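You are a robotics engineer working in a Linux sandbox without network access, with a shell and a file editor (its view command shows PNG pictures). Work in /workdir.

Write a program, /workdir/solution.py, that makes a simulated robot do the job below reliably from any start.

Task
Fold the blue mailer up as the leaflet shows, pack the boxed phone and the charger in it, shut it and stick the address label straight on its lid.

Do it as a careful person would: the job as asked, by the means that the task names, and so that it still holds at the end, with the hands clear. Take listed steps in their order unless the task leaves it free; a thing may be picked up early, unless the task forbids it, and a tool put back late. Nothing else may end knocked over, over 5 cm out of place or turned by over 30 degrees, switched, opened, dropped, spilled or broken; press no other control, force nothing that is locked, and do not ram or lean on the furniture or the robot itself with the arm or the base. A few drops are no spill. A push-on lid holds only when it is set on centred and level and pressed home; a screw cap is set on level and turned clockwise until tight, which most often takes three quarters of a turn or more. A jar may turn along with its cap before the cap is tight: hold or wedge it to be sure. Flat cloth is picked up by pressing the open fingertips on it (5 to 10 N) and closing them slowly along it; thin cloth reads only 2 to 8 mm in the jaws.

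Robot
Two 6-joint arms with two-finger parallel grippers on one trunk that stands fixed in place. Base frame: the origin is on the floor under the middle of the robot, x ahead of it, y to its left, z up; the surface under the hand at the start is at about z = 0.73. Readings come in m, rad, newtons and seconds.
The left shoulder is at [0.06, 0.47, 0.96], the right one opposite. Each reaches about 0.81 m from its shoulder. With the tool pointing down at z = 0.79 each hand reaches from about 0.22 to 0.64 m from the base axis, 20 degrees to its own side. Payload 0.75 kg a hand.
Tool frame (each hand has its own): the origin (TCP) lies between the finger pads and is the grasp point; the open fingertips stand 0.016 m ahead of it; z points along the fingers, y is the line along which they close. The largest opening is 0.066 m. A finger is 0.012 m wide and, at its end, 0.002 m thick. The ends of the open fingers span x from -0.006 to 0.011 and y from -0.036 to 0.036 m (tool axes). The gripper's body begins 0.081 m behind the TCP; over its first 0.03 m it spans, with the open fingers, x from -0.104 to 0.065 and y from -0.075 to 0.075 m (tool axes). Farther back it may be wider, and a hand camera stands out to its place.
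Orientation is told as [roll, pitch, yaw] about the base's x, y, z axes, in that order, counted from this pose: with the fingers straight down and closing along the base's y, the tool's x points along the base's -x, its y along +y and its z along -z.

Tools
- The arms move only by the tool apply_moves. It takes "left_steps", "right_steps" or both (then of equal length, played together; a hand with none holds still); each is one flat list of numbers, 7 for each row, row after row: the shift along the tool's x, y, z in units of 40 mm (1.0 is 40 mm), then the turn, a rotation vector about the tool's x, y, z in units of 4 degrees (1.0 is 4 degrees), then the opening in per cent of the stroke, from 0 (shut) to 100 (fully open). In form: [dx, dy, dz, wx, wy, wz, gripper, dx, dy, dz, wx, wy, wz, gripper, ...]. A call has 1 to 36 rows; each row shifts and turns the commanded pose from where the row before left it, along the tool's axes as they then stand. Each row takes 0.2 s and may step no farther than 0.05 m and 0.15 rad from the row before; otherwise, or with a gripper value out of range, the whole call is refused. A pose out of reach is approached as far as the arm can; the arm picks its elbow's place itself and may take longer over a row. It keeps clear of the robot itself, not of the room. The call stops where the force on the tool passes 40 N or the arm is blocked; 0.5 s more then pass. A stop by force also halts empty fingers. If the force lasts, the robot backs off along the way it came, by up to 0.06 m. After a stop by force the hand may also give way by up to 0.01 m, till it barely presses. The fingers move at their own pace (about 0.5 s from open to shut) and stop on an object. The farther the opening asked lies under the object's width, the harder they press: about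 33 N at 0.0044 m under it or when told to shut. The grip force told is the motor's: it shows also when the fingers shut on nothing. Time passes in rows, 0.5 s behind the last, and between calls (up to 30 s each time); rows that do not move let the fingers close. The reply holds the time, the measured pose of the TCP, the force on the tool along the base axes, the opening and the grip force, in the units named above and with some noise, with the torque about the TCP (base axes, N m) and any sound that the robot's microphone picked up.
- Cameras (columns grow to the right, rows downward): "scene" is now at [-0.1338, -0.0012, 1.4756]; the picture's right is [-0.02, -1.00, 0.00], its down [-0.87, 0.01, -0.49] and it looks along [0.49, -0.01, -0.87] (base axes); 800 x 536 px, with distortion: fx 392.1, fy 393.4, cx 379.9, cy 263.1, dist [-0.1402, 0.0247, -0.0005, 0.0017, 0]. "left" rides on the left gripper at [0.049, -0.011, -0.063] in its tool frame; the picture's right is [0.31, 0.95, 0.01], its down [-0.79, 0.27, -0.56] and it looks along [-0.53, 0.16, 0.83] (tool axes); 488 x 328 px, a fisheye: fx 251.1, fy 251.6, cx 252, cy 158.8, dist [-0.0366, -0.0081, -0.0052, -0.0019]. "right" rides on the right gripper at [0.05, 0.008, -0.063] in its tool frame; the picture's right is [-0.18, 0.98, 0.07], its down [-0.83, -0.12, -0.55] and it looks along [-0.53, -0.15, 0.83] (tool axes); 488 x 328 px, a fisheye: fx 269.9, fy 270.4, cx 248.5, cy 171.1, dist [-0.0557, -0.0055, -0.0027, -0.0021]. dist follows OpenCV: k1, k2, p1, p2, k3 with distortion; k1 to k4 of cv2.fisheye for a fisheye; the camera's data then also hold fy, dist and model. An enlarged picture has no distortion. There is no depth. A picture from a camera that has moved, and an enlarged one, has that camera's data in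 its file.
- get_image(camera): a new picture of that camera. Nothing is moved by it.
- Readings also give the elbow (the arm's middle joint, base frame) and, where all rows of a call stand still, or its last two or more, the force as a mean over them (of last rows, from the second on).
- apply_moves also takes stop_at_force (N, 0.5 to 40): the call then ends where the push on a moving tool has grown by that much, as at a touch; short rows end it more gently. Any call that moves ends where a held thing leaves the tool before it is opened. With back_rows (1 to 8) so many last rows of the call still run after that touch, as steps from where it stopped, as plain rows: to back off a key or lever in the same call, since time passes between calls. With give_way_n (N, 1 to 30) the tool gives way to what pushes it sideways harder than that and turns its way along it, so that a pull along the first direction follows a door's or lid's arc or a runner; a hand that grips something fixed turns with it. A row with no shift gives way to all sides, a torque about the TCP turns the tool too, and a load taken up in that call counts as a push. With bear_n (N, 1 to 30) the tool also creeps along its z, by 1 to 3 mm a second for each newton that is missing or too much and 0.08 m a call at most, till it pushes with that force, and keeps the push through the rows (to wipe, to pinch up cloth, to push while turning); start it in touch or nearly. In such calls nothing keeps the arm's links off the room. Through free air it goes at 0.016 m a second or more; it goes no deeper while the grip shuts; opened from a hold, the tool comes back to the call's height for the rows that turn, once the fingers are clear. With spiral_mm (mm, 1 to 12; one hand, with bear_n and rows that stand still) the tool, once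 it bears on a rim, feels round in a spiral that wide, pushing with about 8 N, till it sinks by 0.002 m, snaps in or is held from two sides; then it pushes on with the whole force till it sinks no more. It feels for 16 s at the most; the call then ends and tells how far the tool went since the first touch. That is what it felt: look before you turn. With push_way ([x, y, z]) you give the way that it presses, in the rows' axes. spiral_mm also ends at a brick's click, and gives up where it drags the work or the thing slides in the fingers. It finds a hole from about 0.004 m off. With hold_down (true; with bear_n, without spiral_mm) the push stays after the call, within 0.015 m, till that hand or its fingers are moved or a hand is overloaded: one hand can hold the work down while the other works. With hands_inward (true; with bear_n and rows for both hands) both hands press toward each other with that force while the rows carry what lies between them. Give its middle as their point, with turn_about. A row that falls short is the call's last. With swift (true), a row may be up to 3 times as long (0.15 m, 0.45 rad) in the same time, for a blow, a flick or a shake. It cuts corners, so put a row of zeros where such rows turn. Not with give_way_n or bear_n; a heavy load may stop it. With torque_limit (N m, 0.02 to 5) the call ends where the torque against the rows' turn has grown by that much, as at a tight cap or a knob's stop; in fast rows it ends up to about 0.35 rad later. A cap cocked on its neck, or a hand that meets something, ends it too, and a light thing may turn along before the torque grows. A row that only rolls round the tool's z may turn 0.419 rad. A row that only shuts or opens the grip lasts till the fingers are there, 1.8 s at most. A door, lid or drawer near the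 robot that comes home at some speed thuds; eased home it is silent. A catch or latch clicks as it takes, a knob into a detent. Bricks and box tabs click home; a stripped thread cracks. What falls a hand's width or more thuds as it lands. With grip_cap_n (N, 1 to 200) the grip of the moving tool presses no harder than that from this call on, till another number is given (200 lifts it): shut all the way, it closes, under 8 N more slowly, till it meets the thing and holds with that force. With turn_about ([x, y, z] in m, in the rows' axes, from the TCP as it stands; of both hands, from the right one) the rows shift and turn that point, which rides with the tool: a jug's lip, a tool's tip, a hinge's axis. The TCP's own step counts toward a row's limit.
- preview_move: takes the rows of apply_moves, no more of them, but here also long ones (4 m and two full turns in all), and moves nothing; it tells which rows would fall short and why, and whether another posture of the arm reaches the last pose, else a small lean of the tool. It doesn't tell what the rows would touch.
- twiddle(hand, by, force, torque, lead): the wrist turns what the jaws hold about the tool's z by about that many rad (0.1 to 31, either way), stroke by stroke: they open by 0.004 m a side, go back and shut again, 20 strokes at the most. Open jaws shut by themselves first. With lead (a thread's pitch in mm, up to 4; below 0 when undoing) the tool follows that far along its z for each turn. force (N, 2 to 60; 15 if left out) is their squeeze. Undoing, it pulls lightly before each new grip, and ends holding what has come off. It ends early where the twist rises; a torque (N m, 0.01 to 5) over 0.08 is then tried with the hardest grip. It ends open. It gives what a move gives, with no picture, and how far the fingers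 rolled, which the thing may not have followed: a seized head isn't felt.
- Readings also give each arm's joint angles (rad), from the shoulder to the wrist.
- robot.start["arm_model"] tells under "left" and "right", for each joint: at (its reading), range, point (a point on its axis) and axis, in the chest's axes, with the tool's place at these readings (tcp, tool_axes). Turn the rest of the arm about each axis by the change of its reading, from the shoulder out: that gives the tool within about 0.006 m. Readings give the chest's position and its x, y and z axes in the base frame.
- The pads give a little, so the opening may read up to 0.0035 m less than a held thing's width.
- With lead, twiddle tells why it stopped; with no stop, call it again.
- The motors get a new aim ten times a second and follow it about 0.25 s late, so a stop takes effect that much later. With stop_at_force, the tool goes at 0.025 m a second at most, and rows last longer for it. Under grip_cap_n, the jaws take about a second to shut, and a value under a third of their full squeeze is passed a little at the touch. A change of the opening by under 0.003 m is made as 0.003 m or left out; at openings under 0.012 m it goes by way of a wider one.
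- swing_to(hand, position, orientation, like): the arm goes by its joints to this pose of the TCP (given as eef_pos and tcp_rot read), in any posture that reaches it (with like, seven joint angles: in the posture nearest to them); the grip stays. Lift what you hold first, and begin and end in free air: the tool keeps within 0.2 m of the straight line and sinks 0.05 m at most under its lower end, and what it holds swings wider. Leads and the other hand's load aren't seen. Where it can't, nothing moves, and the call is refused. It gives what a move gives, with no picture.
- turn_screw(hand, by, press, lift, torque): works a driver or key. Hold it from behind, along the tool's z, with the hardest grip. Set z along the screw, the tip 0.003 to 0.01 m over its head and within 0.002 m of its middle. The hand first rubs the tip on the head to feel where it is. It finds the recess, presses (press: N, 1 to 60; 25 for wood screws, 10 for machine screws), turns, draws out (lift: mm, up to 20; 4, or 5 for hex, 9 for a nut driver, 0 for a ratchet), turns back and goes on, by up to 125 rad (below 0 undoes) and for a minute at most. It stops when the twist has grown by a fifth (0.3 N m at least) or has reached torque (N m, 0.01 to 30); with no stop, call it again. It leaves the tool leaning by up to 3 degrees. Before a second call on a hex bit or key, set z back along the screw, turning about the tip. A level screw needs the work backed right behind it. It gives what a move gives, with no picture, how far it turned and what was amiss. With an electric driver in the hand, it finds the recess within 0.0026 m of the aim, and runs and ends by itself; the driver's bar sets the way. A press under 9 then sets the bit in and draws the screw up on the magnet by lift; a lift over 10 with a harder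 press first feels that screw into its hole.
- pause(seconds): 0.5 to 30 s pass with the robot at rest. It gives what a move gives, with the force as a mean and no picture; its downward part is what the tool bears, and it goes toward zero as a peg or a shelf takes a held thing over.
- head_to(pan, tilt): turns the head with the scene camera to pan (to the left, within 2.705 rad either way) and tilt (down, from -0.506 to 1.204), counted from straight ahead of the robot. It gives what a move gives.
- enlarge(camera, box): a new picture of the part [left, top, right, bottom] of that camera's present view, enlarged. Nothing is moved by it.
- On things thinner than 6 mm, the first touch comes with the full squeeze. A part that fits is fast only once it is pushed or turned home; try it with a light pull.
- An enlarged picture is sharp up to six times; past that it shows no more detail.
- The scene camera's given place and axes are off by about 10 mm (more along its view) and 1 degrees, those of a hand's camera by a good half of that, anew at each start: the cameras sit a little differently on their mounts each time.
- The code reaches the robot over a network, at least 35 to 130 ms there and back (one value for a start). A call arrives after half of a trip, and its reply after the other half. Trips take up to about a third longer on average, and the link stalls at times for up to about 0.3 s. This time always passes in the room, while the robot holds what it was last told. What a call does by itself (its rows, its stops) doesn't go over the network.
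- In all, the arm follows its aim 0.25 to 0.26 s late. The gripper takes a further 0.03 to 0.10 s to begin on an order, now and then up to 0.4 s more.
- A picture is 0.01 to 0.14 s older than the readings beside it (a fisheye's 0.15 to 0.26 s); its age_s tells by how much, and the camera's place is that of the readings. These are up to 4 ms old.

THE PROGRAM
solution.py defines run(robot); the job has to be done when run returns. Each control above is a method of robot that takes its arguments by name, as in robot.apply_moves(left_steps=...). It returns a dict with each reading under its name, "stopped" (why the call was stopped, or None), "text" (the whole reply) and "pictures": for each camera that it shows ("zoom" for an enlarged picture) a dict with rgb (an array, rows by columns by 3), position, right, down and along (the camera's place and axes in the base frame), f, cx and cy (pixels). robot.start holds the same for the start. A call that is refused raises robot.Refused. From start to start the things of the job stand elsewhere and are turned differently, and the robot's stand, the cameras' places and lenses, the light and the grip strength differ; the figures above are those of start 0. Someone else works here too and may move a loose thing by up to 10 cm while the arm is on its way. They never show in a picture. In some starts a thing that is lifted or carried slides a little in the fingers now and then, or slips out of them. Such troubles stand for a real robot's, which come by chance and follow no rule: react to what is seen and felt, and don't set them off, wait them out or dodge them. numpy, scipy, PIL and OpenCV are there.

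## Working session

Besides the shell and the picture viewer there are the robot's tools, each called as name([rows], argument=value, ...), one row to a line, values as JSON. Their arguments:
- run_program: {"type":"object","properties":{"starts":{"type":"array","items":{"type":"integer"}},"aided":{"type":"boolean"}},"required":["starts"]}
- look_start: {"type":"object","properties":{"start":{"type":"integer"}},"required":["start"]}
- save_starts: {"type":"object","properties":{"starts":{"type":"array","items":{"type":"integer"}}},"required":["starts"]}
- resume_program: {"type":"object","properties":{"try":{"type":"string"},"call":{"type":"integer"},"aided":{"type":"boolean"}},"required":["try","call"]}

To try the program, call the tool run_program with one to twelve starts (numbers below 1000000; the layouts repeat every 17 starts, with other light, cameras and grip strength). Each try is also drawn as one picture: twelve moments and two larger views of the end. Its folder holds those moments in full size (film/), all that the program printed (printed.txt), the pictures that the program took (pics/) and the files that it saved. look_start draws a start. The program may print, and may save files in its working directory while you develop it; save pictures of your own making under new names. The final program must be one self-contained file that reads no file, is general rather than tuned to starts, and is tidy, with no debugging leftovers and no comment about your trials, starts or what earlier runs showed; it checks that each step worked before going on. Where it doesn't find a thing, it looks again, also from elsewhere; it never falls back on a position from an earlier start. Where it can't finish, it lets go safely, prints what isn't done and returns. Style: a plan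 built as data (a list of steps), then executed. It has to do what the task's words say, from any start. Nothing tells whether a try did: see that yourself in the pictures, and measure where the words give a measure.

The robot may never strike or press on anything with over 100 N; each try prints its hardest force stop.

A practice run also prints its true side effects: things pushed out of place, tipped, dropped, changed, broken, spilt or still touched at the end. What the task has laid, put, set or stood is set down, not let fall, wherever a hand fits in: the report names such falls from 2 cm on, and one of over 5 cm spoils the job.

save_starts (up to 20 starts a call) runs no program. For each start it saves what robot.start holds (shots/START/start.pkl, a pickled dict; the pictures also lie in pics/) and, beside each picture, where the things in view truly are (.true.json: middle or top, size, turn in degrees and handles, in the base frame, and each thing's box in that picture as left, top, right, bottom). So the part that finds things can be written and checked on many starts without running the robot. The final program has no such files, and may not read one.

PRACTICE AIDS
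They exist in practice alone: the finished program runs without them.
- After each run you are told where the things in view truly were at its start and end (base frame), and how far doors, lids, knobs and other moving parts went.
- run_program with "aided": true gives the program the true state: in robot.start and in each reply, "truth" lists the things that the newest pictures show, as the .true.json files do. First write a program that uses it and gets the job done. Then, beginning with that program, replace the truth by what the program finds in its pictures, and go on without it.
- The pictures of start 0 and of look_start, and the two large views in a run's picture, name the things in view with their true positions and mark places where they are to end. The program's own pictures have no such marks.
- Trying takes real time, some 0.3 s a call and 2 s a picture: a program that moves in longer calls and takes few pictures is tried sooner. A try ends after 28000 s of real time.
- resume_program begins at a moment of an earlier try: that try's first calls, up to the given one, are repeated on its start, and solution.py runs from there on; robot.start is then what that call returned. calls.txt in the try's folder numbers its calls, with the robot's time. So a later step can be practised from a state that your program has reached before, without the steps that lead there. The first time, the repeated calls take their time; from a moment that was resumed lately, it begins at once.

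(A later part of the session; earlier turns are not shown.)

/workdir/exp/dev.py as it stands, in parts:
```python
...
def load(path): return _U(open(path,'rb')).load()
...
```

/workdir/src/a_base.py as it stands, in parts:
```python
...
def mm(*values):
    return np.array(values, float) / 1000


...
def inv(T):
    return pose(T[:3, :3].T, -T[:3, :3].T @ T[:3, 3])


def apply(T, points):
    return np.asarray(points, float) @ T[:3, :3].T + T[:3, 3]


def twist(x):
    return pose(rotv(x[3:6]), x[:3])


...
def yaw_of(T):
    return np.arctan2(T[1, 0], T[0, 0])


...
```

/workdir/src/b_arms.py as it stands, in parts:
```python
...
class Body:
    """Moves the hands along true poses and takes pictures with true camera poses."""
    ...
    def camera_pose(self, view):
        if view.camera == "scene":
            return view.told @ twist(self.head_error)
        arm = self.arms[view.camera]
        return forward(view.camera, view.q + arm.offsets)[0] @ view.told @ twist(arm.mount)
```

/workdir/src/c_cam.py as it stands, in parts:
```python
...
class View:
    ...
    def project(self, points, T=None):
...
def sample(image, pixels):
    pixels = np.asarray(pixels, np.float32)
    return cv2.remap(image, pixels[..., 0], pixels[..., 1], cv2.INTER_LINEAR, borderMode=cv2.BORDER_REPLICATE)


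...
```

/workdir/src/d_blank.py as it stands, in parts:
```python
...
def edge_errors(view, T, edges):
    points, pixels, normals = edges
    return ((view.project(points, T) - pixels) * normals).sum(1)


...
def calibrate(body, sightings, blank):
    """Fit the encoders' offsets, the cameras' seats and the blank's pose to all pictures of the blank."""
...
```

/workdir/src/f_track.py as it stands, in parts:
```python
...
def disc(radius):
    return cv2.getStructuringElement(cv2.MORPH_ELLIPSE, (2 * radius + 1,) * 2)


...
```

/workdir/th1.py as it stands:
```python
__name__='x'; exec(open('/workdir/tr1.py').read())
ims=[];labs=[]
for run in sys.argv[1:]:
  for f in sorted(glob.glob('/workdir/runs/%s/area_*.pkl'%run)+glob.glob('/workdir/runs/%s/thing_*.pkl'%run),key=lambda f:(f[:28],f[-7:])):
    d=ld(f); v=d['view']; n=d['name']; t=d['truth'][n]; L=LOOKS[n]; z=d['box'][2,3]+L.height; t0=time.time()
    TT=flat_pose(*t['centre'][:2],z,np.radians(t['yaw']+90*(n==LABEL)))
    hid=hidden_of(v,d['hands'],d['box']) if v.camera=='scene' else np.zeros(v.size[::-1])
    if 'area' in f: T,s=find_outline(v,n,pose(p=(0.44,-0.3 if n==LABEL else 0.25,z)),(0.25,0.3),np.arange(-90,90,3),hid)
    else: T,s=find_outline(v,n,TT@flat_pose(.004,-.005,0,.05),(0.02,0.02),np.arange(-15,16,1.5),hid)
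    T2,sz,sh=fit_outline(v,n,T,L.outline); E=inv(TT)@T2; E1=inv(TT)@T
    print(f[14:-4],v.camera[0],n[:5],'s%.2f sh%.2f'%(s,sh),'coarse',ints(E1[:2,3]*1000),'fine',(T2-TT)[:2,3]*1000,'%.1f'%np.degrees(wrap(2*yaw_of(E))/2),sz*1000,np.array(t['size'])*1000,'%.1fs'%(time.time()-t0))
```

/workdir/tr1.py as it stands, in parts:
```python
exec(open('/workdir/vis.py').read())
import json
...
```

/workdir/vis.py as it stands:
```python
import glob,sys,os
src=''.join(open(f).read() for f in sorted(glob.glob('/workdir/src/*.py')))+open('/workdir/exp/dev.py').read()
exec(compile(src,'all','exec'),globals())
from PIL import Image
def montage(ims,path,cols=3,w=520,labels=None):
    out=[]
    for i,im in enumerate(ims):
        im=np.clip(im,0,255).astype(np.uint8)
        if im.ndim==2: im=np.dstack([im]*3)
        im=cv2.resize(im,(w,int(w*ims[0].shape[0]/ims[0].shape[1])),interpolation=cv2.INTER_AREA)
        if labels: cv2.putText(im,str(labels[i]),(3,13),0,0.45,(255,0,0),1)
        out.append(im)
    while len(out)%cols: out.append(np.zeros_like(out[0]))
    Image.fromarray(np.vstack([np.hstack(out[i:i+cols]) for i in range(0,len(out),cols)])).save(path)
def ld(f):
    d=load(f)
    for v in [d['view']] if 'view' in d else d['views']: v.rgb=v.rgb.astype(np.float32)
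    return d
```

run_program(starts=[6,10,15,13,14,5], aided=true)

```text
start 6: the program ran to its end; ended at 60 s after 57 calls; force stops 0; side effects: none; picture: runs/068_start6/film.png
truly, at the start (base frame, m): blue mailer middle [0.334, -0.061, 0.733], turned -82.0 degrees; boxed phone middle [0.45, 0.225, 0.74], turned 155.0 degrees; blue mailer inside top [0.338, -0.061, 0.735], turned -82.0 degrees; charger middle [0.332, 0.326, 0.74], turned 97.0 degrees; address label middle [0.45, -0.358, 0.807], turned -115.0 degrees; blue mailer right back ear middle [0.429, -0.161, 0.733], turned to 0.0 degrees (shut 90.0, open 0.0); blue mailer right outer wall middle [0.352, -0.183, 0.733], turned to -0.0 degrees (shut 90.0, open 0.0); blue mailer back wall middle [0.414, -0.049, 0.733], turned to -0.0 degrees (shut 90.0, open 0.0); blue mailer right wall top middle [0.357, -0.215, 0.733], turned to -0.0 degrees (shut 90.0, open 0.0); blue mailer right lid wing middle [0.508, -0.14, 0.733], turned to 0.0 degrees (shut 90.0, open 0.0); blue mailer right inner wall middle [0.362, -0.247, 0.733], turned to -0.0 degrees (shut 90.0, open 0.0); blue mailer lid middle [0.493, -0.038, 0.733], turned to -0.0 degrees (shut 90.0, open 0.0); blue mailer right front ear middle [0.272, -0.184, 0.733], turned to -0.0 degrees (shut 90.0, open 0.0); blue mailer front wall middle [0.254, -0.073, 0.733], turned to 0.0 degrees (shut 90.0, open 0.0); blue mailer left back ear middle [0.396, 0.062, 0.733], turned to 0.0 degrees (shut 90.0, open 0.0); blue mailer tuck flap middle [0.568, -0.027, 0.733], turned to -0.0 degrees (shut 90.0, open 0.0)
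truly, at the end (base frame, m): blue mailer middle [0.334, -0.061, 0.733], turned -82.0 degrees; boxed phone middle [0.45, 0.225, 0.74], turned 155.0 degrees; blue mailer inside top [0.338, -0.061, 0.735], turned -82.0 degrees; charger middle [0.332, 0.326, 0.74], turned 97.0 degrees; address label middle [0.45, -0.358, 0.807], turned -115.0 degrees; grey lead middle [0.351, 0.435, 0.734]; label feeder middle [0.49, -0.377, 0.769], turned -115.0 degrees; blue mailer right inner wall middle [0.362, -0.247, 0.733], turned to -0.0 degrees (shut 90.0, open 0.0); black lead middle [0.359, 0.609, 0.734]; wide grey plug middle [0.463, 0.511, 0.736], turned -86.0 degrees; small grey plug middle [0.485, 0.39, 0.736], turned -73.0 degrees; blue mailer right wall top middle [0.357, -0.215, 0.733], turned to -0.0 degrees (shut 90.0, open 0.0); small black plug middle [0.47, 0.544, 0.736], turned -121.0 degrees; blue mailer right front ear middle [0.272, -0.184, 0.733], turned to -0.0 degrees (shut 90.0, open 0.0); blue mailer right outer wall middle [0.352, -0.183, 0.733], turned to -0.0 degrees (shut 90.0, open 0.0); blue mailer left inner wall middle [0.307, 0.124, 0.733], turned to -0.0 degrees (shut 90.0, open 0.0)
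truly, parts that move: blue mailer right back ear turns from 90 (shut) to 0 (open) degrees: 0 at the start, 0 to 0 on the way, 0 at the end; blue mailer right outer wall turns from 90 (shut) to 0 (open) degrees: -0 at the start, -0 to -0 on the way, -0 at the end; blue mailer back wall turns from 90 (shut) to 0 (open) degrees: -0 at the start, -0 to -0 on the way, -0 at the end; blue mailer right wall top turns from 90 (shut) to 0 (open) degrees: -0 at the start, -0 to -0 on the way, -0 at the end; blue mailer right lid wing turns from 90 (shut) to 0 (open) degrees: 0 at the start, 0 to 0 on the way, 0 at the end; blue mailer right inner wall turns from 90 (shut) to 0 (open) degrees: -0 at the start, -0 to -0 on the way, -0 at the end; blue mailer lid turns from 90 (shut) to 0 (open) degrees: -0 at the start, -0 to -0 on the way, -0 at the end; blue mailer right front ear turns from 90 (shut) to 0 (open) degrees: -0 at the start, -0 to -0 on the way, -0 at the end

start 10: the program ran to its end; ended at 59 s after 57 calls; force stops 0; side effects: none; picture: runs/068_start10/film.png
truly, at the start (base frame, m): blue mailer middle [0.269, 0.019, 0.732], turned -97.0 degrees; boxed phone middle [0.466, 0.292, 0.739], turned -149.0 degrees; blue mailer inside top [0.273, 0.019, 0.733], turned -97.0 degrees; charger middle [0.249, 0.375, 0.739], turned 146.0 degrees; address label middle [0.399, -0.221, 0.806], turned -109.0 degrees; blue mailer left inner wall middle [0.293, 0.206, 0.732], turned to -0.0 degrees (shut 90.0, open 0.0); blue mailer left wall top middle [0.289, 0.174, 0.732], turned to -0.0 degrees (shut 90.0, open 0.0); blue mailer right outer wall middle [0.253, -0.103, 0.732], turned to -0.0 degrees (shut 90.0, open 0.0); blue mailer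 right back ear middle [0.334, -0.102, 0.732], turned to 0.0 degrees (shut 90.0, open 0.0); blue mailer back wall middle [0.349, 0.009, 0.732], turned to -0.0 degrees (shut 90.0, open 0.0); blue mailer left outer wall middle [0.284, 0.141, 0.732], turned to -0.0 degrees (shut 90.0, open 0.0); blue mailer left back ear middle [0.362, 0.121, 0.732], turned to 0.0 degrees (shut 90.0, open 0.0); blue mailer right wall top middle [0.249, -0.135, 0.732], turned to -0.0 degrees (shut 90.0, open 0.0); blue mailer right front ear middle [0.176, -0.082, 0.732], turned to -0.0 degrees (shut 90.0, open 0.0); blue mailer front wall middle [0.189, 0.03, 0.732], turned to -0.0 degrees (shut 90.0, open 0.0); blue mailer right inner wall middle [0.245, -0.167, 0.732], turned to -0.0 degrees (shut 90.0, open 0.0)
truly, at the end (base frame, m): blue mailer middle [0.269, 0.019, 0.732], turned -97.0 degrees; boxed phone middle [0.466, 0.292, 0.739], turned -149.0 degrees; blue mailer inside top [0.273, 0.019, 0.733], turned -97.0 degrees; charger middle [0.249, 0.375, 0.739], turned 146.0 degrees; address label middle [0.399, -0.221, 0.806], turned -109.0 degrees; grey lead middle [0.309, 0.511, 0.732]; small grey plug middle [0.441, 0.517, 0.734], turned -51.0 degrees; blue mailer left inner wall middle [0.293, 0.206, 0.732], turned to -0.0 degrees (shut 90.0, open 0.0); wide grey plug middle [0.417, 0.579, 0.735], turned -62.0 degrees; label feeder middle [0.442, -0.236, 0.768], turned -109.0 degrees; blue mailer right inner wall middle [0.245, -0.167, 0.732], turned to -0.0 degrees (shut 90.0, open 0.0); blue mailer left wall top middle [0.289, 0.174, 0.732], turned to -0.0 degrees (shut 90.0, open 0.0); black lead middle [0.368, 0.658, 0.732]; blue mailer left outer wall middle [0.284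, 0.141, 0.732], turned to -0.0 degrees (shut 90.0, open 0.0); blue mailer right wall top middle [0.249, -0.135, 0.732], turned to -0.0 degrees (shut 90.0, open 0.0); blue mailer left front ear middle [0.204, 0.141, 0.732], turned to -0.0 degrees (shut 90.0, open 0.0)
truly, parts that move: blue mailer left inner wall turns from 90 (shut) to 0 (open) degrees: -0 at the start, -0 to -0 on the way, -0 at the end; blue mailer left wall top turns from 90 (shut) to 0 (open) degrees: -0 at the start, -0 to -0 on the way, -0 at the end; blue mailer right outer wall turns from 90 (shut) to 0 (open) degrees: -0 at the start, -0 to -0 on the way, -0 at the end; blue mailer right back ear turns from 90 (shut) to 0 (open) degrees: 0 at the start, 0 to 0 on the way, 0 at the end; blue mailer back wall turns from 90 (shut) to 0 (open) degrees: -0 at the start, -0 to -0 on the way, -0 at the end; blue mailer left outer wall turns from 90 (shut) to 0 (open) degrees: -0 at the start, -0 to -0 on the way, -0 at the end; blue mailer left back ear turns from 90 (shut) to 0 (open) degrees: 0 at the start, 0 to 0 on the way, 0 at the end; blue mailer right wall top turns from 90 (shut) to 0 (open) degrees: -0 at the start, -0 to -0 on the way, -0 at the end

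start 15: the program ran to its end; ended at 62 s after 57 calls; force stops 0; side effects: none; picture: runs/068_start15/film.png
truly, at the start (base frame, m): blue mailer middle [0.374, -0.041, 0.73], turned -78.0 degrees; boxed phone middle [0.52, 0.188, 0.737], turned -27.0 degrees; blue mailer inside top [0.378, -0.04, 0.732], turned -78.0 degrees; charger middle [0.252, 0.354, 0.738], turned -23.0 degrees; address label middle [0.468, -0.375, 0.804], turned -114.0 degrees; blue mailer left inner wall middle [0.335, 0.143, 0.73], turned to -0.0 degrees (shut 90.0, open 0.0); blue mailer left wall top middle [0.342, 0.111, 0.73], turned to -0.0 degrees (shut 90.0, open 0.0); blue mailer left outer wall middle [0.349, 0.079, 0.73], turned to -0.0 degrees (shut 90.0, open 0.0); blue mailer right front ear middle [0.319, -0.168, 0.73], turned to -0.0 degrees (shut 90.0, open 0.0); blue mailer left back ear middle [0.429, 0.085, 0.73], turned to 0.0 degrees (shut 90.0, open 0.0); blue mailer right outer wall middle [0.399, -0.162, 0.73], turned to -0.0 degrees (shut 90.0, open 0.0); blue mailer front wall middle [0.295, -0.058, 0.73], turned to 0.0 degrees (shut 90.0, open 0.0); blue mailer right wall top middle [0.406, -0.194, 0.73], turned to -0.0 degrees (shut 90.0, open 0.0); blue mailer right inner wall middle [0.413, -0.225, 0.73], turned to -0.0 degrees (shut 90.0, open 0.0); blue mailer left lid wing middle [0.51, 0.093, 0.73], turned to 0.0 degrees (shut 90.0, open 0.0); blue mailer left front ear middle [0.273, 0.052, 0.73], turned to -0.0 degrees (shut 90.0, open 0.0)
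truly, at the end (base frame, m): blue mailer middle [0.374, -0.041, 0.73], turned -78.0 degrees; boxed phone middle [0.52, 0.188, 0.737], turned -27.0 degrees; blue mailer inside top [0.378, -0.04, 0.732], turned -78.0 degrees; charger middle [0.252, 0.354, 0.738], turned -23.0 degrees; address label middle [0.468, -0.375, 0.804], turned -114.0 degrees; grey lead middle [0.361, 0.418, 0.731]; small black plug middle [0.384, 0.56, 0.733], turned -90.0 degrees; label feeder middle [0.509, -0.393, 0.766], turned -114.0 degrees; wide grey plug middle [0.48, 0.475, 0.733], turned -62.0 degrees; small grey plug middle [0.491, 0.401, 0.733], turned -91.0 degrees; blue mailer right inner wall middle [0.413, -0.225, 0.73], turned to -0.0 degrees (shut 90.0, open 0.0); black lead middle [0.353, 0.653, 0.731]; blue mailer right front ear middle [0.319, -0.168, 0.73], turned to -0.0 degrees (shut 90.0, open 0.0); blue mailer right wall top middle [0.406, -0.194, 0.73], turned to -0.0 degrees (shut 90.0, open 0.0); blue mailer left inner wall middle [0.335, 0.143, 0.73], turned to -0.0 degrees (shut 90.0, open 0.0); blue mailer right outer wall middle [0.399, -0.162, 0.73], turned to -0.0 degrees (shut 90.0, open 0.0)
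truly, parts that move: blue mailer left inner wall turns from 90 (shut) to 0 (open) degrees: -0 at the start, -0 to -0 on the way, -0 at the end; blue mailer left wall top turns from 90 (shut) to 0 (open) degrees: -0 at the start, -0 to -0 on the way, -0 at the end; blue mailer left outer wall turns from 90 (shut) to 0 (open) degrees: -0 at the start, -0 to -0 on the way, -0 at the end; blue mailer right front ear turns from 90 (shut) to 0 (open) degrees: -0 at the start, -0 to -0 on the way, -0 at the end; blue mailer left back ear turns from 90 (shut) to 0 (open) degrees: 0 at the start, 0 to 0 on the way, 0 at the end; blue mailer right outer wall turns from 90 (shut) to 0 (open) degrees: -0 at the start, -0 to -0 on the way, -0 at the end; blue mailer front wall turns from 90 (shut) to 0 (open) degrees: 0 at the start, 0 to 0 on the way, 0 at the end; blue mailer right wall top turns from 90 (shut) to 0 (open) degrees: -0 at the start, -0 to -0 on the way, -0 at the end

start 13: the program ran to its end; ended at 60 s after 57 calls; force stops 0; side effects: none; picture: runs/068_start13/film.png
truly, at the start (base frame, m): blue mailer middle [0.332, -0.087, 0.721], turned -96.0 degrees; boxed phone middle [0.537, 0.073, 0.728], turned 178.0 degrees; blue mailer inside top [0.336, -0.087, 0.723], turned -96.0 degrees; charger middle [0.268, 0.262, 0.729], turned -77.0 degrees; address label middle [0.458, -0.444, 0.795], turned -106.0 degrees; blue mailer left inner wall middle [0.352, 0.1, 0.721], turned to -0.0 degrees (shut 90.0, open 0.0); blue mailer left wall top middle [0.348, 0.068, 0.721], turned to -0.0 degrees (shut 90.0, open 0.0); blue mailer left back ear middle [0.423, 0.017, 0.721], turned to 0.0 degrees (shut 90.0, open 0.0); blue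 mailer left outer wall middle [0.345, 0.036, 0.721], turned to -0.0 degrees (shut 90.0, open 0.0); blue mailer left lid wing middle [0.503, -0.001, 0.721], turned to 0.0 degrees (shut 90.0, open 0.0); blue mailer left front ear middle [0.265, 0.033, 0.721], turned to -0.0 degrees (shut 90.0, open 0.0); blue mailer right back ear middle [0.4, -0.207, 0.721], turned to 0.0 degrees (shut 90.0, open 0.0); blue mailer right inner wall middle [0.313, -0.274, 0.721], turned to -0.0 degrees (shut 90.0, open 0.0); blue mailer right wall top middle [0.316, -0.242, 0.721], turned to -0.0 degrees (shut 90.0, open 0.0); blue mailer right outer wall middle [0.32, -0.209, 0.721], turned to -0.0 degrees (shut 90.0, open 0.0); blue mailer back wall middle [0.413, -0.095, 0.721], turned to -0.0 degrees (shut 90.0, open 0.0)
truly, at the end (base frame, m): blue mailer middle [0.332, -0.087, 0.721], turned -96.0 degrees; boxed phone middle [0.537, 0.073, 0.728], turned 178.0 degrees; blue mailer inside top [0.336, -0.087, 0.723], turned -96.0 degrees; charger middle [0.268, 0.262, 0.729], turned -77.0 degrees; address label middle [0.458, -0.444, 0.795], turned -106.0 degrees; grey lead middle [0.389, 0.414, 0.722]; blue mailer right inner wall middle [0.313, -0.274, 0.721], turned to -0.0 degrees (shut 90.0, open 0.0); black lead middle [0.374, 0.558, 0.722]; blue mailer right wall top middle [0.316, -0.242, 0.721], turned to -0.0 degrees (shut 90.0, open 0.0); label feeder middle [0.502, -0.456, 0.757], turned -106.0 degrees; blue mailer right outer wall middle [0.32, -0.209, 0.721], turned to -0.0 degrees (shut 90.0, open 0.0); blue mailer right front ear middle [0.242, -0.19, 0.721], turned to -0.0 degrees (shut 90.0, open 0.0); small black plug middle [0.482, 0.517, 0.724], turned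 -92.0 degrees; small grey plug middle [0.506, 0.404, 0.724], turned -61.0 degrees; blue mailer right back ear middle [0.4, -0.207, 0.721], turned to 0.0 degrees (shut 90.0, open 0.0); wide grey plug middle [0.514, 0.443, 0.724], turned -120.0 degrees
truly, parts that move: blue mailer left inner wall turns from 90 (shut) to 0 (open) degrees: -0 at the start, -0 to -0 on the way, -0 at the end; blue mailer left wall top turns from 90 (shut) to 0 (open) degrees: -0 at the start, -0 to -0 on the way, -0 at the end; blue mailer left back ear turns from 90 (shut) to 0 (open) degrees: 0 at the start, 0 to 0 on the way, 0 at the end; blue mailer left outer wall turns from 90 (shut) to 0 (open) degrees: -0 at the start, -0 to -0 on the way, -0 at the end; blue mailer left lid wing turns from 90 (shut) to 0 (open) degrees: 0 at the start, 0 to 0 on the way, 0 at the end; blue mailer left front ear turns from 90 (shut) to 0 (open) degrees: -0 at the start, -0 to -0 on the way, -0 at the end; blue mailer right back ear turns from 90 (shut) to 0 (open) degrees: 0 at the start, 0 to 0 on the way, 0 at the end; blue mailer right inner wall turns from 90 (shut) to 0 (open) degrees: -0 at the start, -0 to -0 on the way, -0 at the end

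start 14: the program ran to its end; ended at 64 s after 57 calls; force stops 0; side effects: none; picture: runs/068_start14/film.png
truly, at the start (base frame, m): blue mailer middle [0.358, 0.063, 0.735], turned -126.0 degrees; boxed phone middle [0.635, 0.186, 0.742], turned -1.0 degrees; blue mailer inside top [0.361, 0.06, 0.737], turned -126.0 degrees; charger middle [0.524, 0.381, 0.742], turned 104.0 degrees; address label middle [0.478, -0.389, 0.809], turned -79.0 degrees; blue mailer front wall middle [0.293, 0.11, 0.735], turned to 0.0 degrees (shut 90.0, open 0.0); blue mailer right outer wall middle [0.285, -0.037, 0.735], turned to -0.0 degrees (shut 90.0, open 0.0); blue mailer left front ear middle [0.36, 0.201, 0.735], turned to -0.0 degrees (shut 90.0, open 0.0); blue mailer right wall top middle [0.266, -0.063, 0.735], turned to -0.0 degrees (shut 90.0, open 0.0); blue mailer right inner wall middle [0.247, -0.089, 0.735], turned to -0.0 degrees (shut 90.0, open 0.0); blue mailer right back ear middle [0.356, -0.075, 0.735], turned to 0.0 degrees (shut 90.0, open 0.0); blue mailer right front ear middle [0.227, 0.019, 0.735], turned to -0.0 degrees (shut 90.0, open 0.0); blue mailer left outer wall middle [0.43, 0.162, 0.735], turned to -0.0 degrees (shut 90.0, open 0.0); blue mailer left wall top middle [0.45, 0.189, 0.735], turned to -0.0 degrees (shut 90.0, open 0.0); blue mailer left inner wall middle [0.469, 0.215, 0.735], turned to -0.0 degrees (shut 90.0, open 0.0); blue mailer back wall middle [0.423, 0.015, 0.735], turned to -0.0 degrees (shut 90.0, open 0.0)
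truly, at the end (base frame, m): blue mailer middle [0.358, 0.063, 0.735], turned -126.0 degrees; boxed phone middle [0.635, 0.186, 0.742], turned -1.0 degrees; blue mailer inside top [0.361, 0.06, 0.737], turned -126.0 degrees; charger middle [0.524, 0.381, 0.742], turned 104.0 degrees; address label middle [0.478, -0.389, 0.809], turned -79.0 degrees; grey lead middle [0.379, 0.464, 0.736]; black lead middle [0.367, 0.613, 0.736]; small grey plug middle [0.486, 0.453, 0.738], turned -57.0 degrees; blue mailer left front ear middle [0.36, 0.201, 0.735], turned to -0.0 degrees (shut 90.0, open 0.0); label feeder middle [0.522, -0.38, 0.771], turned -79.0 degrees; wide grey plug middle [0.516, 0.501, 0.738], turned -96.0 degrees; blue mailer left inner wall middle [0.469, 0.215, 0.735], turned to -0.0 degrees (shut 90.0, open 0.0); blue mailer left wall top middle [0.45, 0.189, 0.735], turned to -0.0 degrees (shut 90.0, open 0.0); blue mailer left outer wall middle [0.43, 0.162, 0.735], turned to -0.0 degrees (shut 90.0, open 0.0); blue mailer front wall middle [0.293, 0.11, 0.735], turned to 0.0 degrees (shut 90.0, open 0.0); wide black plug middle [0.494, 0.649, 0.738], turned -72.0 degrees
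truly, parts that move: blue mailer front wall turns from 90 (shut) to 0 (open) degrees: 0 at the start, 0 to 0 on the way, 0 at the end; blue mailer right outer wall turns from 90 (shut) to 0 (open) degrees: -0 at the start, -0 to -0 on the way, -0 at the end; blue mailer left front ear turns from 90 (shut) to 0 (open) degrees: -0 at the start, -0 to -0 on the way, -0 at the end; blue mailer right wall top turns from 90 (shut) to 0 (open) degrees: -0 at the start, -0 to -0 on the way, -0 at the end; blue mailer right inner wall turns from 90 (shut) to 0 (open) degrees: -0 at the start, -0 to -0 on the way, -0 at the end; blue mailer right back ear turns from 90 (shut) to 0 (open) degrees: 0 at the start, 0 to 0 on the way, 0 at the end; blue mailer right front ear turns from 90 (shut) to 0 (open) degrees: -0 at the start, -0 to -0 on the way, -0 at the end; blue mailer left outer wall turns from 90 (shut) to 0 (open) degrees: -0 at the start, -0 to -0 on the way, -0 at the end

start 5: the program ran to its end; ended at 60 s after 57 calls; force stops 0; side effects: none; picture: runs/068_start5/film.png
truly, at the start (base frame, m): blue mailer middle [0.294, 0.073, 0.732], turned -123.0 degrees; boxed phone middle [0.418, 0.439, 0.739], turned -101.0 degrees; blue mailer inside top [0.297, 0.071, 0.734], turned -123.0 degrees; charger middle [0.267, 0.32, 0.739], turned 128.0 degrees; address label middle [0.428, -0.215, 0.806], turned -114.0 degrees; blue mailer right outer wall middle [0.227, -0.031, 0.732], turned to -0.0 degrees (shut 90.0, open 0.0); blue mailer right back ear middle [0.3, -0.065, 0.732], turned to 0.0 degrees (shut 90.0, open 0.0); blue mailer back wall middle [0.362, 0.029, 0.732], turned to -0.0 degrees (shut 90.0, open 0.0); blue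 mailer right wall top middle [0.21, -0.059, 0.732], turned to -0.0 degrees (shut 90.0, open 0.0); blue mailer right front ear middle [0.166, 0.021, 0.732], turned to -0.0 degrees (shut 90.0, open 0.0); blue mailer right inner wall middle [0.192, -0.086, 0.732], turned to -0.0 degrees (shut 90.0, open 0.0); blue mailer front wall middle [0.226, 0.116, 0.732], turned to 0.0 degrees (shut 90.0, open 0.0); blue mailer right lid wing middle [0.373, -0.101, 0.732], turned to 0.0 degrees (shut 90.0, open 0.0); blue mailer lid middle [0.429, -0.014, 0.732], turned to -0.0 degrees (shut 90.0, open 0.0); blue mailer left back ear middle [0.421, 0.124, 0.732], turned to 0.0 degrees (shut 90.0, open 0.0); blue mailer left inner wall middle [0.395, 0.231, 0.732], turned to -0.0 degrees (shut 90.0, open 0.0)
truly, at the end (base frame, m): blue mailer middle [0.294, 0.073, 0.732], turned -123.0 degrees; boxed phone middle [0.418, 0.439, 0.739], turned -101.0 degrees; blue mailer inside top [0.297, 0.071, 0.734], turned -123.0 degrees; charger middle [0.267, 0.32, 0.739], turned 128.0 degrees; address label middle [0.428, -0.215, 0.806], turned -114.0 degrees; grey lead middle [0.292, 0.615, 0.733]; blue mailer left front ear middle [0.287, 0.21, 0.732], turned to -0.0 degrees (shut 90.0, open 0.0); small grey plug middle [0.387, 0.588, 0.735], turned -34.0 degrees; blue mailer left inner wall middle [0.395, 0.231, 0.732], turned to -0.0 degrees (shut 90.0, open 0.0); blue mailer left wall top middle [0.378, 0.204, 0.732], turned to -0.0 degrees (shut 90.0, open 0.0); label feeder middle [0.469, -0.233, 0.768], turned -114.0 degrees; blue mailer left outer wall middle [0.36, 0.176, 0.732], turned to -0.0 degrees (shut 90.0, open 0.0); wide grey plug middle [0.433, 0.647, 0.735], turned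 -100.0 degrees; blue mailer front wall middle [0.226, 0.116, 0.732], turned to 0.0 degrees (shut 90.0, open 0.0); black lead middle [0.334, 0.716, 0.733]; blue phone middle [0.594, 0.547, 0.775], turned -92.0 degrees
truly, parts that move: blue mailer right outer wall turns from 90 (shut) to 0 (open) degrees: -0 at the start, -0 to -0 on the way, -0 at the end; blue mailer right back ear turns from 90 (shut) to 0 (open) degrees: 0 at the start, 0 to 0 on the way, 0 at the end; blue mailer back wall turns from 90 (shut) to 0 (open) degrees: -0 at the start, -0 to -0 on the way, -0 at the end; blue mailer right wall top turns from 90 (shut) to 0 (open) degrees: -0 at the start, -0 to -0 on the way, -0 at the end; blue mailer right front ear turns from 90 (shut) to 0 (open) degrees: -0 at the start, -0 to -0 on the way, -0 at the end; blue mailer right inner wall turns from 90 (shut) to 0 (open) degrees: -0 at the start, -0 to -0 on the way, -0 at the end; blue mailer front wall turns from 90 (shut) to 0 (open) degrees: 0 at the start, 0 to 0 on the way, 0 at the end; blue mailer right lid wing turns from 90 (shut) to 0 (open) degrees: 0 at the start, 0 to 0 on the way, 0 at the end
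```

```bash
cd /workdir && cat > cal2.py <<'EOF'
exec(open('/workdir/vis.py').read())
class R: start=None
for run in sorted(glob.glob('/workdir/runs/068_*')):
    d=load(run+'/sight1.pkl'); S=d['s']; m=d['truth']['blue mailer']
    idx=[-1]+[(v.n-5)//3 for v,e in S[1:]]; idx=np.array(idx); idx[1:]-=idx[1]
    print(run[-8:],len(S),[ (k,sum(idx==k)) for k in range(15) if sum(idx==k)<2])
    for name,sel in (('8',range(8)),('15',range(15)),('8+ABC',range(11)),('8+FG',[*range(8),13,14])):
        b=Body(R); s=[x for x,i in zip(S,idx) if i<0 or i in sel]; B,e=calibrate(b,s,d['blank'])
        errs=[]
        for v,ed in S[1:]:
            T=inv(B)@b.camera_pose(v); x=least_squares(lambda x:edge_errors(v,T@twist(x),ed),np.zeros(6),x_scale=0.01).x
            tip=apply(inv(v.told@twist(b.arms[v.camera].mount)),mm(0,0,16)); errs.append(1000*(apply(T@twist(x),tip)-apply(T,tip)))
        errs=np.array(errs); old=idx[1:]<8
        print('  %6s e%.2f'%(name,e),(B[:3,3]-m['centre']+[0,0,.0015])*1000,'yaw %.1f'%(np.degrees(yaw_of(B))-m['yaw']-90),'rms old',np.sqrt((errs[old]**2).mean(0)),'new',np.sqrt((errs[~old]**2).mean(0)),np.degrees(b.arms['left'].offsets),np.degrees(b.arms['right'].offsets))
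EOF
python3 cal2.py
```

```text
_start10 30 [(0, np.int64(1)), (12, np.int64(1))]
       8 e0.28 [ 1.2  1.1 -1.2] yaw 0.1 rms old [1.  0.9 0.5] new [18.8 10.4 16.1] [-0.5 -0.1  0.4  0.6 -0.4  2.2] [-0.3  0.2 -0.   1.5 -1.   1.5]
      15 e0.87 [13.6  4.6  3.6] yaw 2.2 rms old [3.  3.  1.9] new [20.1  9.3 16.6] [-1.9 -0.4  0.3  0.7  0.   2.7] [-0.9  2.2 -3.4  0.2 -0.2 -0.8]
   8+ABC e1.18 [22.3  2.1 11.8] yaw 3.4 rms old [4.1 4.4 2.5] new [20.4 11.7 16.1] [-2.5 -0.6 -0.6  0.9  0.8  3.2] [-1.9  2.3 -4.5  0.   0.3 -3. ]
    8+FG e0.26 [ 0.6  1.7 -1.2] yaw 0.1 rms old [1.1 0.8 0.6] new [18.9 10.4 16.2] [-0.5 -0.1  0.5  0.6 -0.3  2.3] [-0.3  0.3 -0.1  1.6 -0.9  1.6]
_start13 30 [(0, np.int64(1)), (12, np.int64(1))]
       8 e0.19 [-5.  -2.2  1.1] yaw -0.6 rms old [0.7 0.7 0.3] new [0.6 1.5 0.5] [ 0.1 -0.2 -0.   1.4  0.3  0.3] [-1.7 -0.1 -0.1  2.7  3.2 -1.5]
      15 e0.24 [-5.9 -3.1  0.3] yaw -0.7 rms old [0.7 0.7 0.3] new [0.6 1.  0.4] [ 0.2 -0.1 -0.1  1.5  0.2  0.3] [-1.7 -0.   0.   2.7  3.3 -1.3]
   8+ABC e0.21 [-6.2 -3.4  1.1] yaw -0.6 rms old [0.7 0.7 0.4] new [0.6 1.  0.5] [ 0.2 -0.2 -0.1  1.5  0.3  0.4] [-1.7 -0.2  0.2  2.7  3.3 -1.3]
    8+FG e0.20 [-5.5 -3.1  0.6] yaw -0.5 rms old [0.7 0.6 0.4] new [0.7 1.3 0.5] [ 0.2 -0.2  0.   1.5  0.2  0.4] [-1.7 -0.1  0.   2.7  3.2 -1.5]
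_start14 29 [(0, np.int64(1)), (8, np.int64(1)), (14, np.int64(1))]
       8 e0.24 [-0.1  1.3  1.3] yaw 1.0 rms old [0.9 0.5 0.4] new [0.8 2.3 1.6] [-1.6  0.2 -0.3  2.8  2.4  1.3] [ 0.8  0.4 -0.1 -0.9 -2.1 -1.9]
      15 e0.34 [-1.9  3.2 -0.5] yaw 0.8 rms old [1.2 0.9 0.7] new [1.2 1.2 1.5] [-1.5  0.3 -0.1  2.6  2.4  1.2] [ 1.   0.6 -0.2 -0.7 -2.1 -1.5]
   8+ABC e0.32 [-1.9  2.7  0.2] yaw 0.7 rms old [1.1 0.8 0.6] new [1.1 1.2 1.4] [-1.5  0.1 -0.1  2.6  2.4  1.2] [ 1.   0.5 -0.1 -0.7 -2.  -1.4]
    8+FG e0.28 [-1.1  3.2  0.8] yaw 0.9 rms old [1.1 0.8 0.6] new [1.2 1.7 1.5] [-1.6 -0.1  0.1  2.7  2.3  1.3] [ 0.9  0.6 -0.3 -0.7 -2.1 -1.7]
_start15 31 [(0, np.int64(1))]
       8 e0.27 [-6.1  1.4 -1.7] yaw 0.1 rms old [0.6 0.5 0.6] new [1.2 1.9 1.5] [ 0.3  0.2  0.4 -1.5  1.4 -1.5] [ 0.5  0.3 -0.  -0.5  1.   1.4]
      15 e0.33 [-7.9  1.  -1.7] yaw 0.2 rms old [0.7 0.5 0.6] new [0.9 1.1 1.4] [ 0.5  0.2  0.4 -1.6  1.6 -1.2] [ 0.7  0.   0.4 -0.6  0.9  1.4]
   8+ABC e0.32 [-7.4  0.8 -0.5] yaw 0.2 rms old [0.7 0.5 0.6] new [1.1 1.2 1.3] [ 0.5  0.2  0.3 -1.5  1.7 -1.3] [ 0.7 -0.   0.3 -0.6  1.   1.4]
    8+FG e0.28 [-7.7  0.8 -1.9] yaw 0.1 rms old [0.5 0.6 0.6] new [1.  1.2 1.4] [ 0.5  0.1  0.4 -1.6  1.5 -1.3] [ 0.6  0.1  0.3 -0.5  0.9  1.4]
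8_start5 31 [(0, np.int64(1))]
       8 e0.23 [2.6 1.9 1.2] yaw 1.2 rms old [0.6 0.6 0.4] new [0.6 1.4 0.8] [-0.7 -0.2  0.1 -0.   0.4 -1.8] [ 0.  -0.   0.   1.1 -2.3 -1.8]
      15 e0.26 [ 1.3  2.9 -0.7] yaw 1.0 rms old [0.9 0.5 0.4] new [0.9 0.8 0.9] [-0.6 -0.   0.2 -0.1  0.3 -1.8] [ 0.2  0.3 -0.2  1.2 -2.2 -1.6]
   8+ABC e0.25 [1.7 2.1 0.1] yaw 1.1 rms old [0.8 0.5 0.4] new [0.8 1.  0.9] [-0.6  0.   0.1 -0.   0.4 -1.8] [ 0.1  0.1 -0.1  1.2 -2.2 -1.7]
    8+FG e0.23 [1.9 3.  0.9] yaw 1.2 rms old [0.7 0.4 0.4] new [0.7 1.2 0.8] [-0.7 -0.4  0.4 -0.1  0.3 -1.8] [ 0.1  0.2 -0.2  1.2 -2.2 -1.8]
8_start6 31 [(0, np.int64(1))]
       8 e0.17 [-2.3  0.4 -0.7] yaw 0.8 rms old [0.5 0.2 0.3] new [1.  1.6 0.9] [-0.9 -0.   0.1  2.1  1.2 -1.5] [ 0.8  0.3 -0.2 -0.7 -0.   1.2]
      15 e0.29 [-2.8  0.9 -1. ] yaw 0.8 rms old [0.5 0.4 0.4] new [0.7 1.4 0.8] [-0.8 -0.2  0.3  2.   1.1 -1.4] [ 0.9  0.2 -0.1 -0.8 -0.1  1.1]
   8+ABC e0.26 [-2.8  0.3  0.4] yaw 0.8 rms old [0.5 0.3 0.3] new [0.8 1.2 0.8] [-0.8 -0.2  0.2  2.   1.3 -1.4] [ 0.9  0.  -0.  -0.8 -0.   1.2]
    8+FG e0.22 [-3.1  0.8 -1.1] yaw 0.8 rms old [0.4 0.4 0.3] new [0.8 1.4 0.9] [-0.8 -0.2  0.4  2.   1.1 -1.4] [ 0.9  0.3 -0.1 -0.8 -0.1  1.1]
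```

```bash
cd /workdir && python3 th1.py 068_start6 068_start10 068_start15 | cut -c1-140; python3 - <<'EOF'
__name__='x'; exec(open('/workdir/tr1.py').read())
ims=[]
for f in sorted(glob.glob('/workdir/runs/068_*/area_052.pkl')):
    d=ld(f); v=d['view']; xs=np.arange(0.15,0.24,0.0005); out=[]
    for y in (0.05,0.2,0.45):
        p=v.project(np.c_[xs,xs*0+y,xs*0+.833]); g=np.diff(sample(v.rgb[...,2],p[None])[0]); out.append(xs[g.argmax()]*1000)
    print(f[14:26],np.array(out),v.T[:3,3]*1000)
    grid=np.stack(np.meshgrid(np.arange(0.72,0.2,-0.002),np.arange(0.62,-0.05,-0.002),[d['box'][2,3]],indexing='ij'),-1)[:,:,0]
    top=sample(v.rgb,v.project(grid)); L=cv2.GaussianBlur(np.log(top+10),(0,0),0.8); g=cv2.morphologyEx(L,cv2.MORPH_GRADIENT,disc(1)).max(2)
    top[g>0.11]=[255,0,0]; ims.append(top)
montage(ims,'/workdir/pics/m.png',3,500)
EOF
```

```text
068_start6/area_052 s boxed s1.00 sh1.00 coarse 4 2 fine [-5.1 -0.3] 0.4 [131.2  55.6] [132.  56.  17.] 1.5s
068_start6/area_054 s charg s0.94 sh0.95 coarse -2 8 fine [-6.2 -1.2] 0.8 [61.  46.6] [59. 42. 17.] 1.3s
068_start6/area_056 s addre s0.98 sh1.00 coarse -3 2 fine [-1.9  4. ] 0.1 [77.7 56.5] [56. 76.  0.] 1.3s
068_start6/thing_053 s boxed s1.00 sh1.00 coarse 6 3 fine [-5.3 -0.6] 0.3 [130.9  55.4] [132.  56.  17.] 0.1s
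068_start6/thing_055 s charg s0.94 sh0.97 coarse -3 9 fine [-6.1 -1.4] 0.6 [61.4 46.4] [59. 42. 17.] 0.0s
068_start6/thing_057 s addre s0.98 sh1.00 coarse -4 3 fine [-2.   3.6] 0.1 [76.8 56. ] [56. 76.  0.] 0.0s
068_start10/area_052 s boxed s1.00 sh1.00 coarse -7 -9 fine [ 1.1 11.3] 2.0 [131.1  55.5] [132.  56.  17.] 1.5s
068_start10/area_054 s charg s0.56 sh0.38 coarse -137 -294 fine [281.4 166.5] -53.3 [62.  33.6] [57. 41. 18.] 1.3s
068_start10/area_056 s addre s0.95 sh0.97 coarse 18 19 fine [24.7 11.8] 2.4 [77.6 56.5] [56. 76.  0.] 1.3s
068_start10/thing_053 s boxed s1.00 sh1.00 coarse -6 -10 fine [ 0.9 11.2] 2.0 [130.9  55.4] [132.  56.  17.] 0.0s
068_start10/thing_055 s charg s0.40 sh0.88 coarse 1 -2 fine [0.2 1.6] 2.3 [56.9 48.2] [57. 41. 18.] 0.0s
068_start10/thing_057 s addre s0.58 sh0.97 coarse 19 16 fine [24.7 11.7] 2.4 [77.1 56.1] [56. 76.  0.] 0.0s
068_start15/area_052 s boxed s1.00 sh1.00 coarse -8 -4 fine [-9.6  0.5] 0.5 [131.2  55.7] [132.  56.  17.] 1.4s
068_start15/area_054 s charg s0.62 sh0.22 coarse 195 258 fine [279.4 164.9] -37.7 [62.6 44.8] [55. 40. 18.] 1.3s
068_start15/area_056 s addre s0.99 sh1.00 coarse -9 1 fine [-6.5  4.5] 0.1 [77.6 56.6] [56. 76.  0.] 1.3s
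068_start15/thing_053 s boxed s1.00 sh1.00 coarse -8 -3 fine [-9.6  0.3] 0.3 [130.8  55.2] [132.  56.  17.] 0.0s
068_start15/thing_055 s charg s0.30 sh0.80 coarse -10 -5 fine [-8.3 -1.6] -0.4 [58.1 46.1] [55. 40. 18.] 0.0s
068_start15/thing_057 s addre s0.99 sh1.00 coarse -8 1 fine [-6.4  4.3] 0.0 [76.6 56. ] [56. 76.  0.] 0.0s
068_start10/ [193.  186.  175.5] [-118.6   -5.8 1495.2]
068_start13/ [229.5 175.5 178.5] [-122.9    2.4 1475.7]
068_start14/ [177.  177.  188.5] [-125.8   -0.1 1475.7]
068_start15/ [170.  169.5 168. ] [-135.4    1.  1487.4]
068_start5/a [180.  179.  175.5] [-120.5   -0.8 1465.8]
068_start6/a [208. 173. 171.] [-124.6   -4.5 1479.7]
```

View /workdir/pics/m.png

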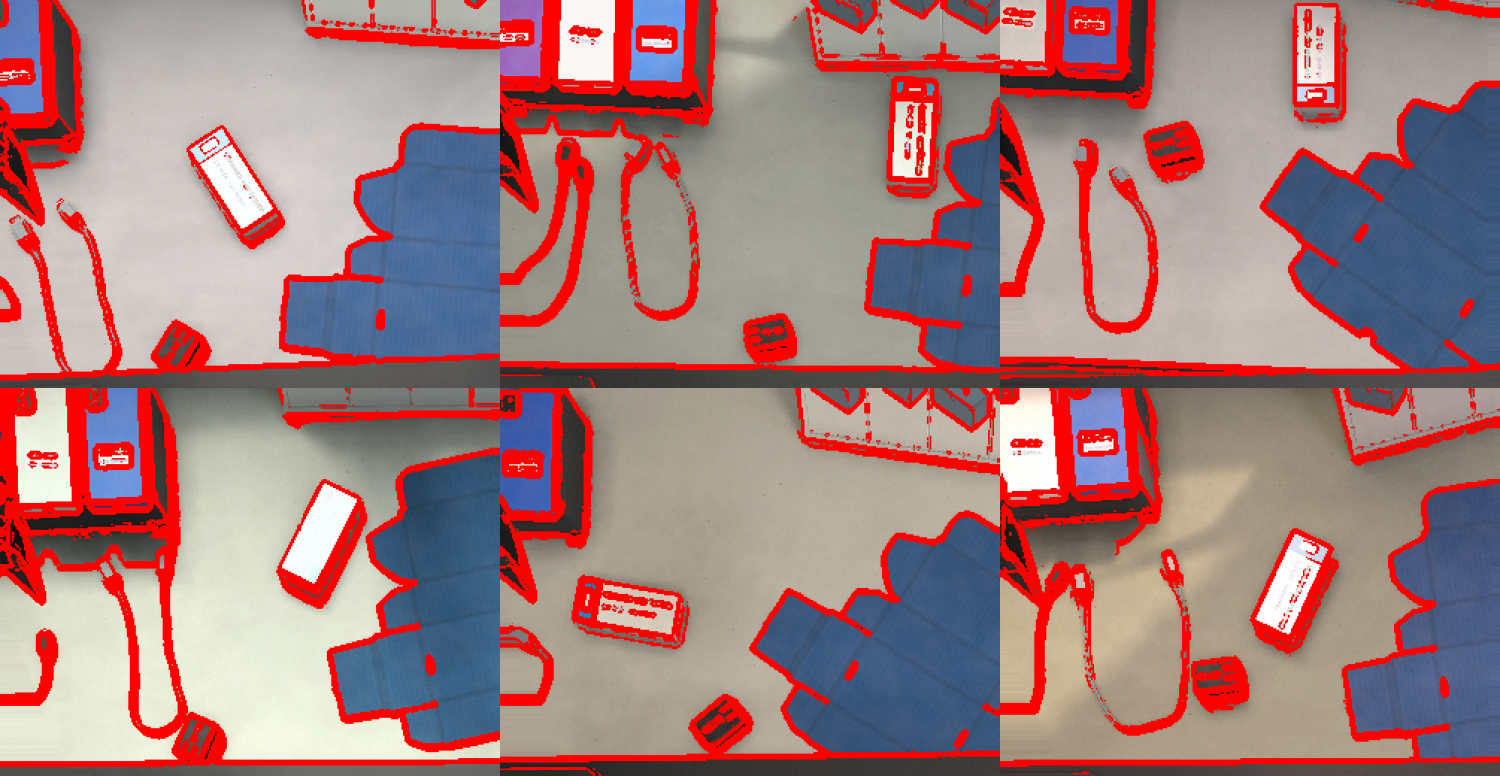

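save_starts(starts=[17,18,19,20,21,22,23,24,25,26,27,28,29,30,31,32,33,34,35,36])

```text
shots/17: start.pkl, pics/000_scene.true.json, pics/000_right.true.json, pics/000_left.true.json
shots/18: start.pkl, pics/000_scene.true.json, pics/000_right.true.json, pics/000_left.true.json
shots/19: start.pkl, pics/000_scene.true.json, pics/000_right.true.json, pics/000_left.true.json
shots/20: start.pkl, pics/000_scene.true.json, pics/000_right.true.json, pics/000_left.true.json
shots/21: start.pkl, pics/000_scene.true.json, pics/000_right.true.json, pics/000_left.true.json
shots/22: start.pkl, pics/000_scene.true.json, pics/000_right.true.json, pics/000_left.true.json
shots/23: start.pkl, pics/000_scene.true.json, pics/000_right.true.json, pics/000_left.true.json
shots/24: start.pkl, pics/000_scene.true.json, pics/000_right.true.json, pics/000_left.true.json
shots/25: start.pkl, pics/000_scene.true.json, pics/000_right.true.json, pics/000_left.true.json
shots/26: start.pkl, pics/000_scene.true.json, pics/000_right.true.json, pics/000_left.true.json
shots/27: start.pkl, pics/000_scene.true.json, pics/000_right.true.json, pics/000_left.true.json
shots/28: start.pkl, pics/000_scene.true.json, pics/000_right.true.json, pics/000_left.true.json
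shots/29: start.pkl, pics/000_scene.true.json, pics/000_right.true.json, pics/000_left.true.json
shots/30: start.pkl, pics/000_scene.true.json, pics/000_right.true.json, pics/000_left.true.json
shots/31: start.pkl, pics/000_scene.true.json, pics/000_right.true.json, pics/000_left.true.json
shots/32: start.pkl, pics/000_scene.true.json, pics/000_right.true.json, pics/000_left.true.json
shots/33: start.pkl, pics/000_scene.true.json, pics/000_right.true.json, pics/000_left.true.json
shots/34: start.pkl, pics/000_scene.true.json, pics/000_right.true.json, pics/000_left.true.json
shots/35: start.pkl, pics/000_scene.true.json, pics/000_right.true.json, pics/000_left.true.json
shots/36: start.pkl, pics/000_scene.true.json, pics/000_right.true.json, pics/000_left.true.json
```

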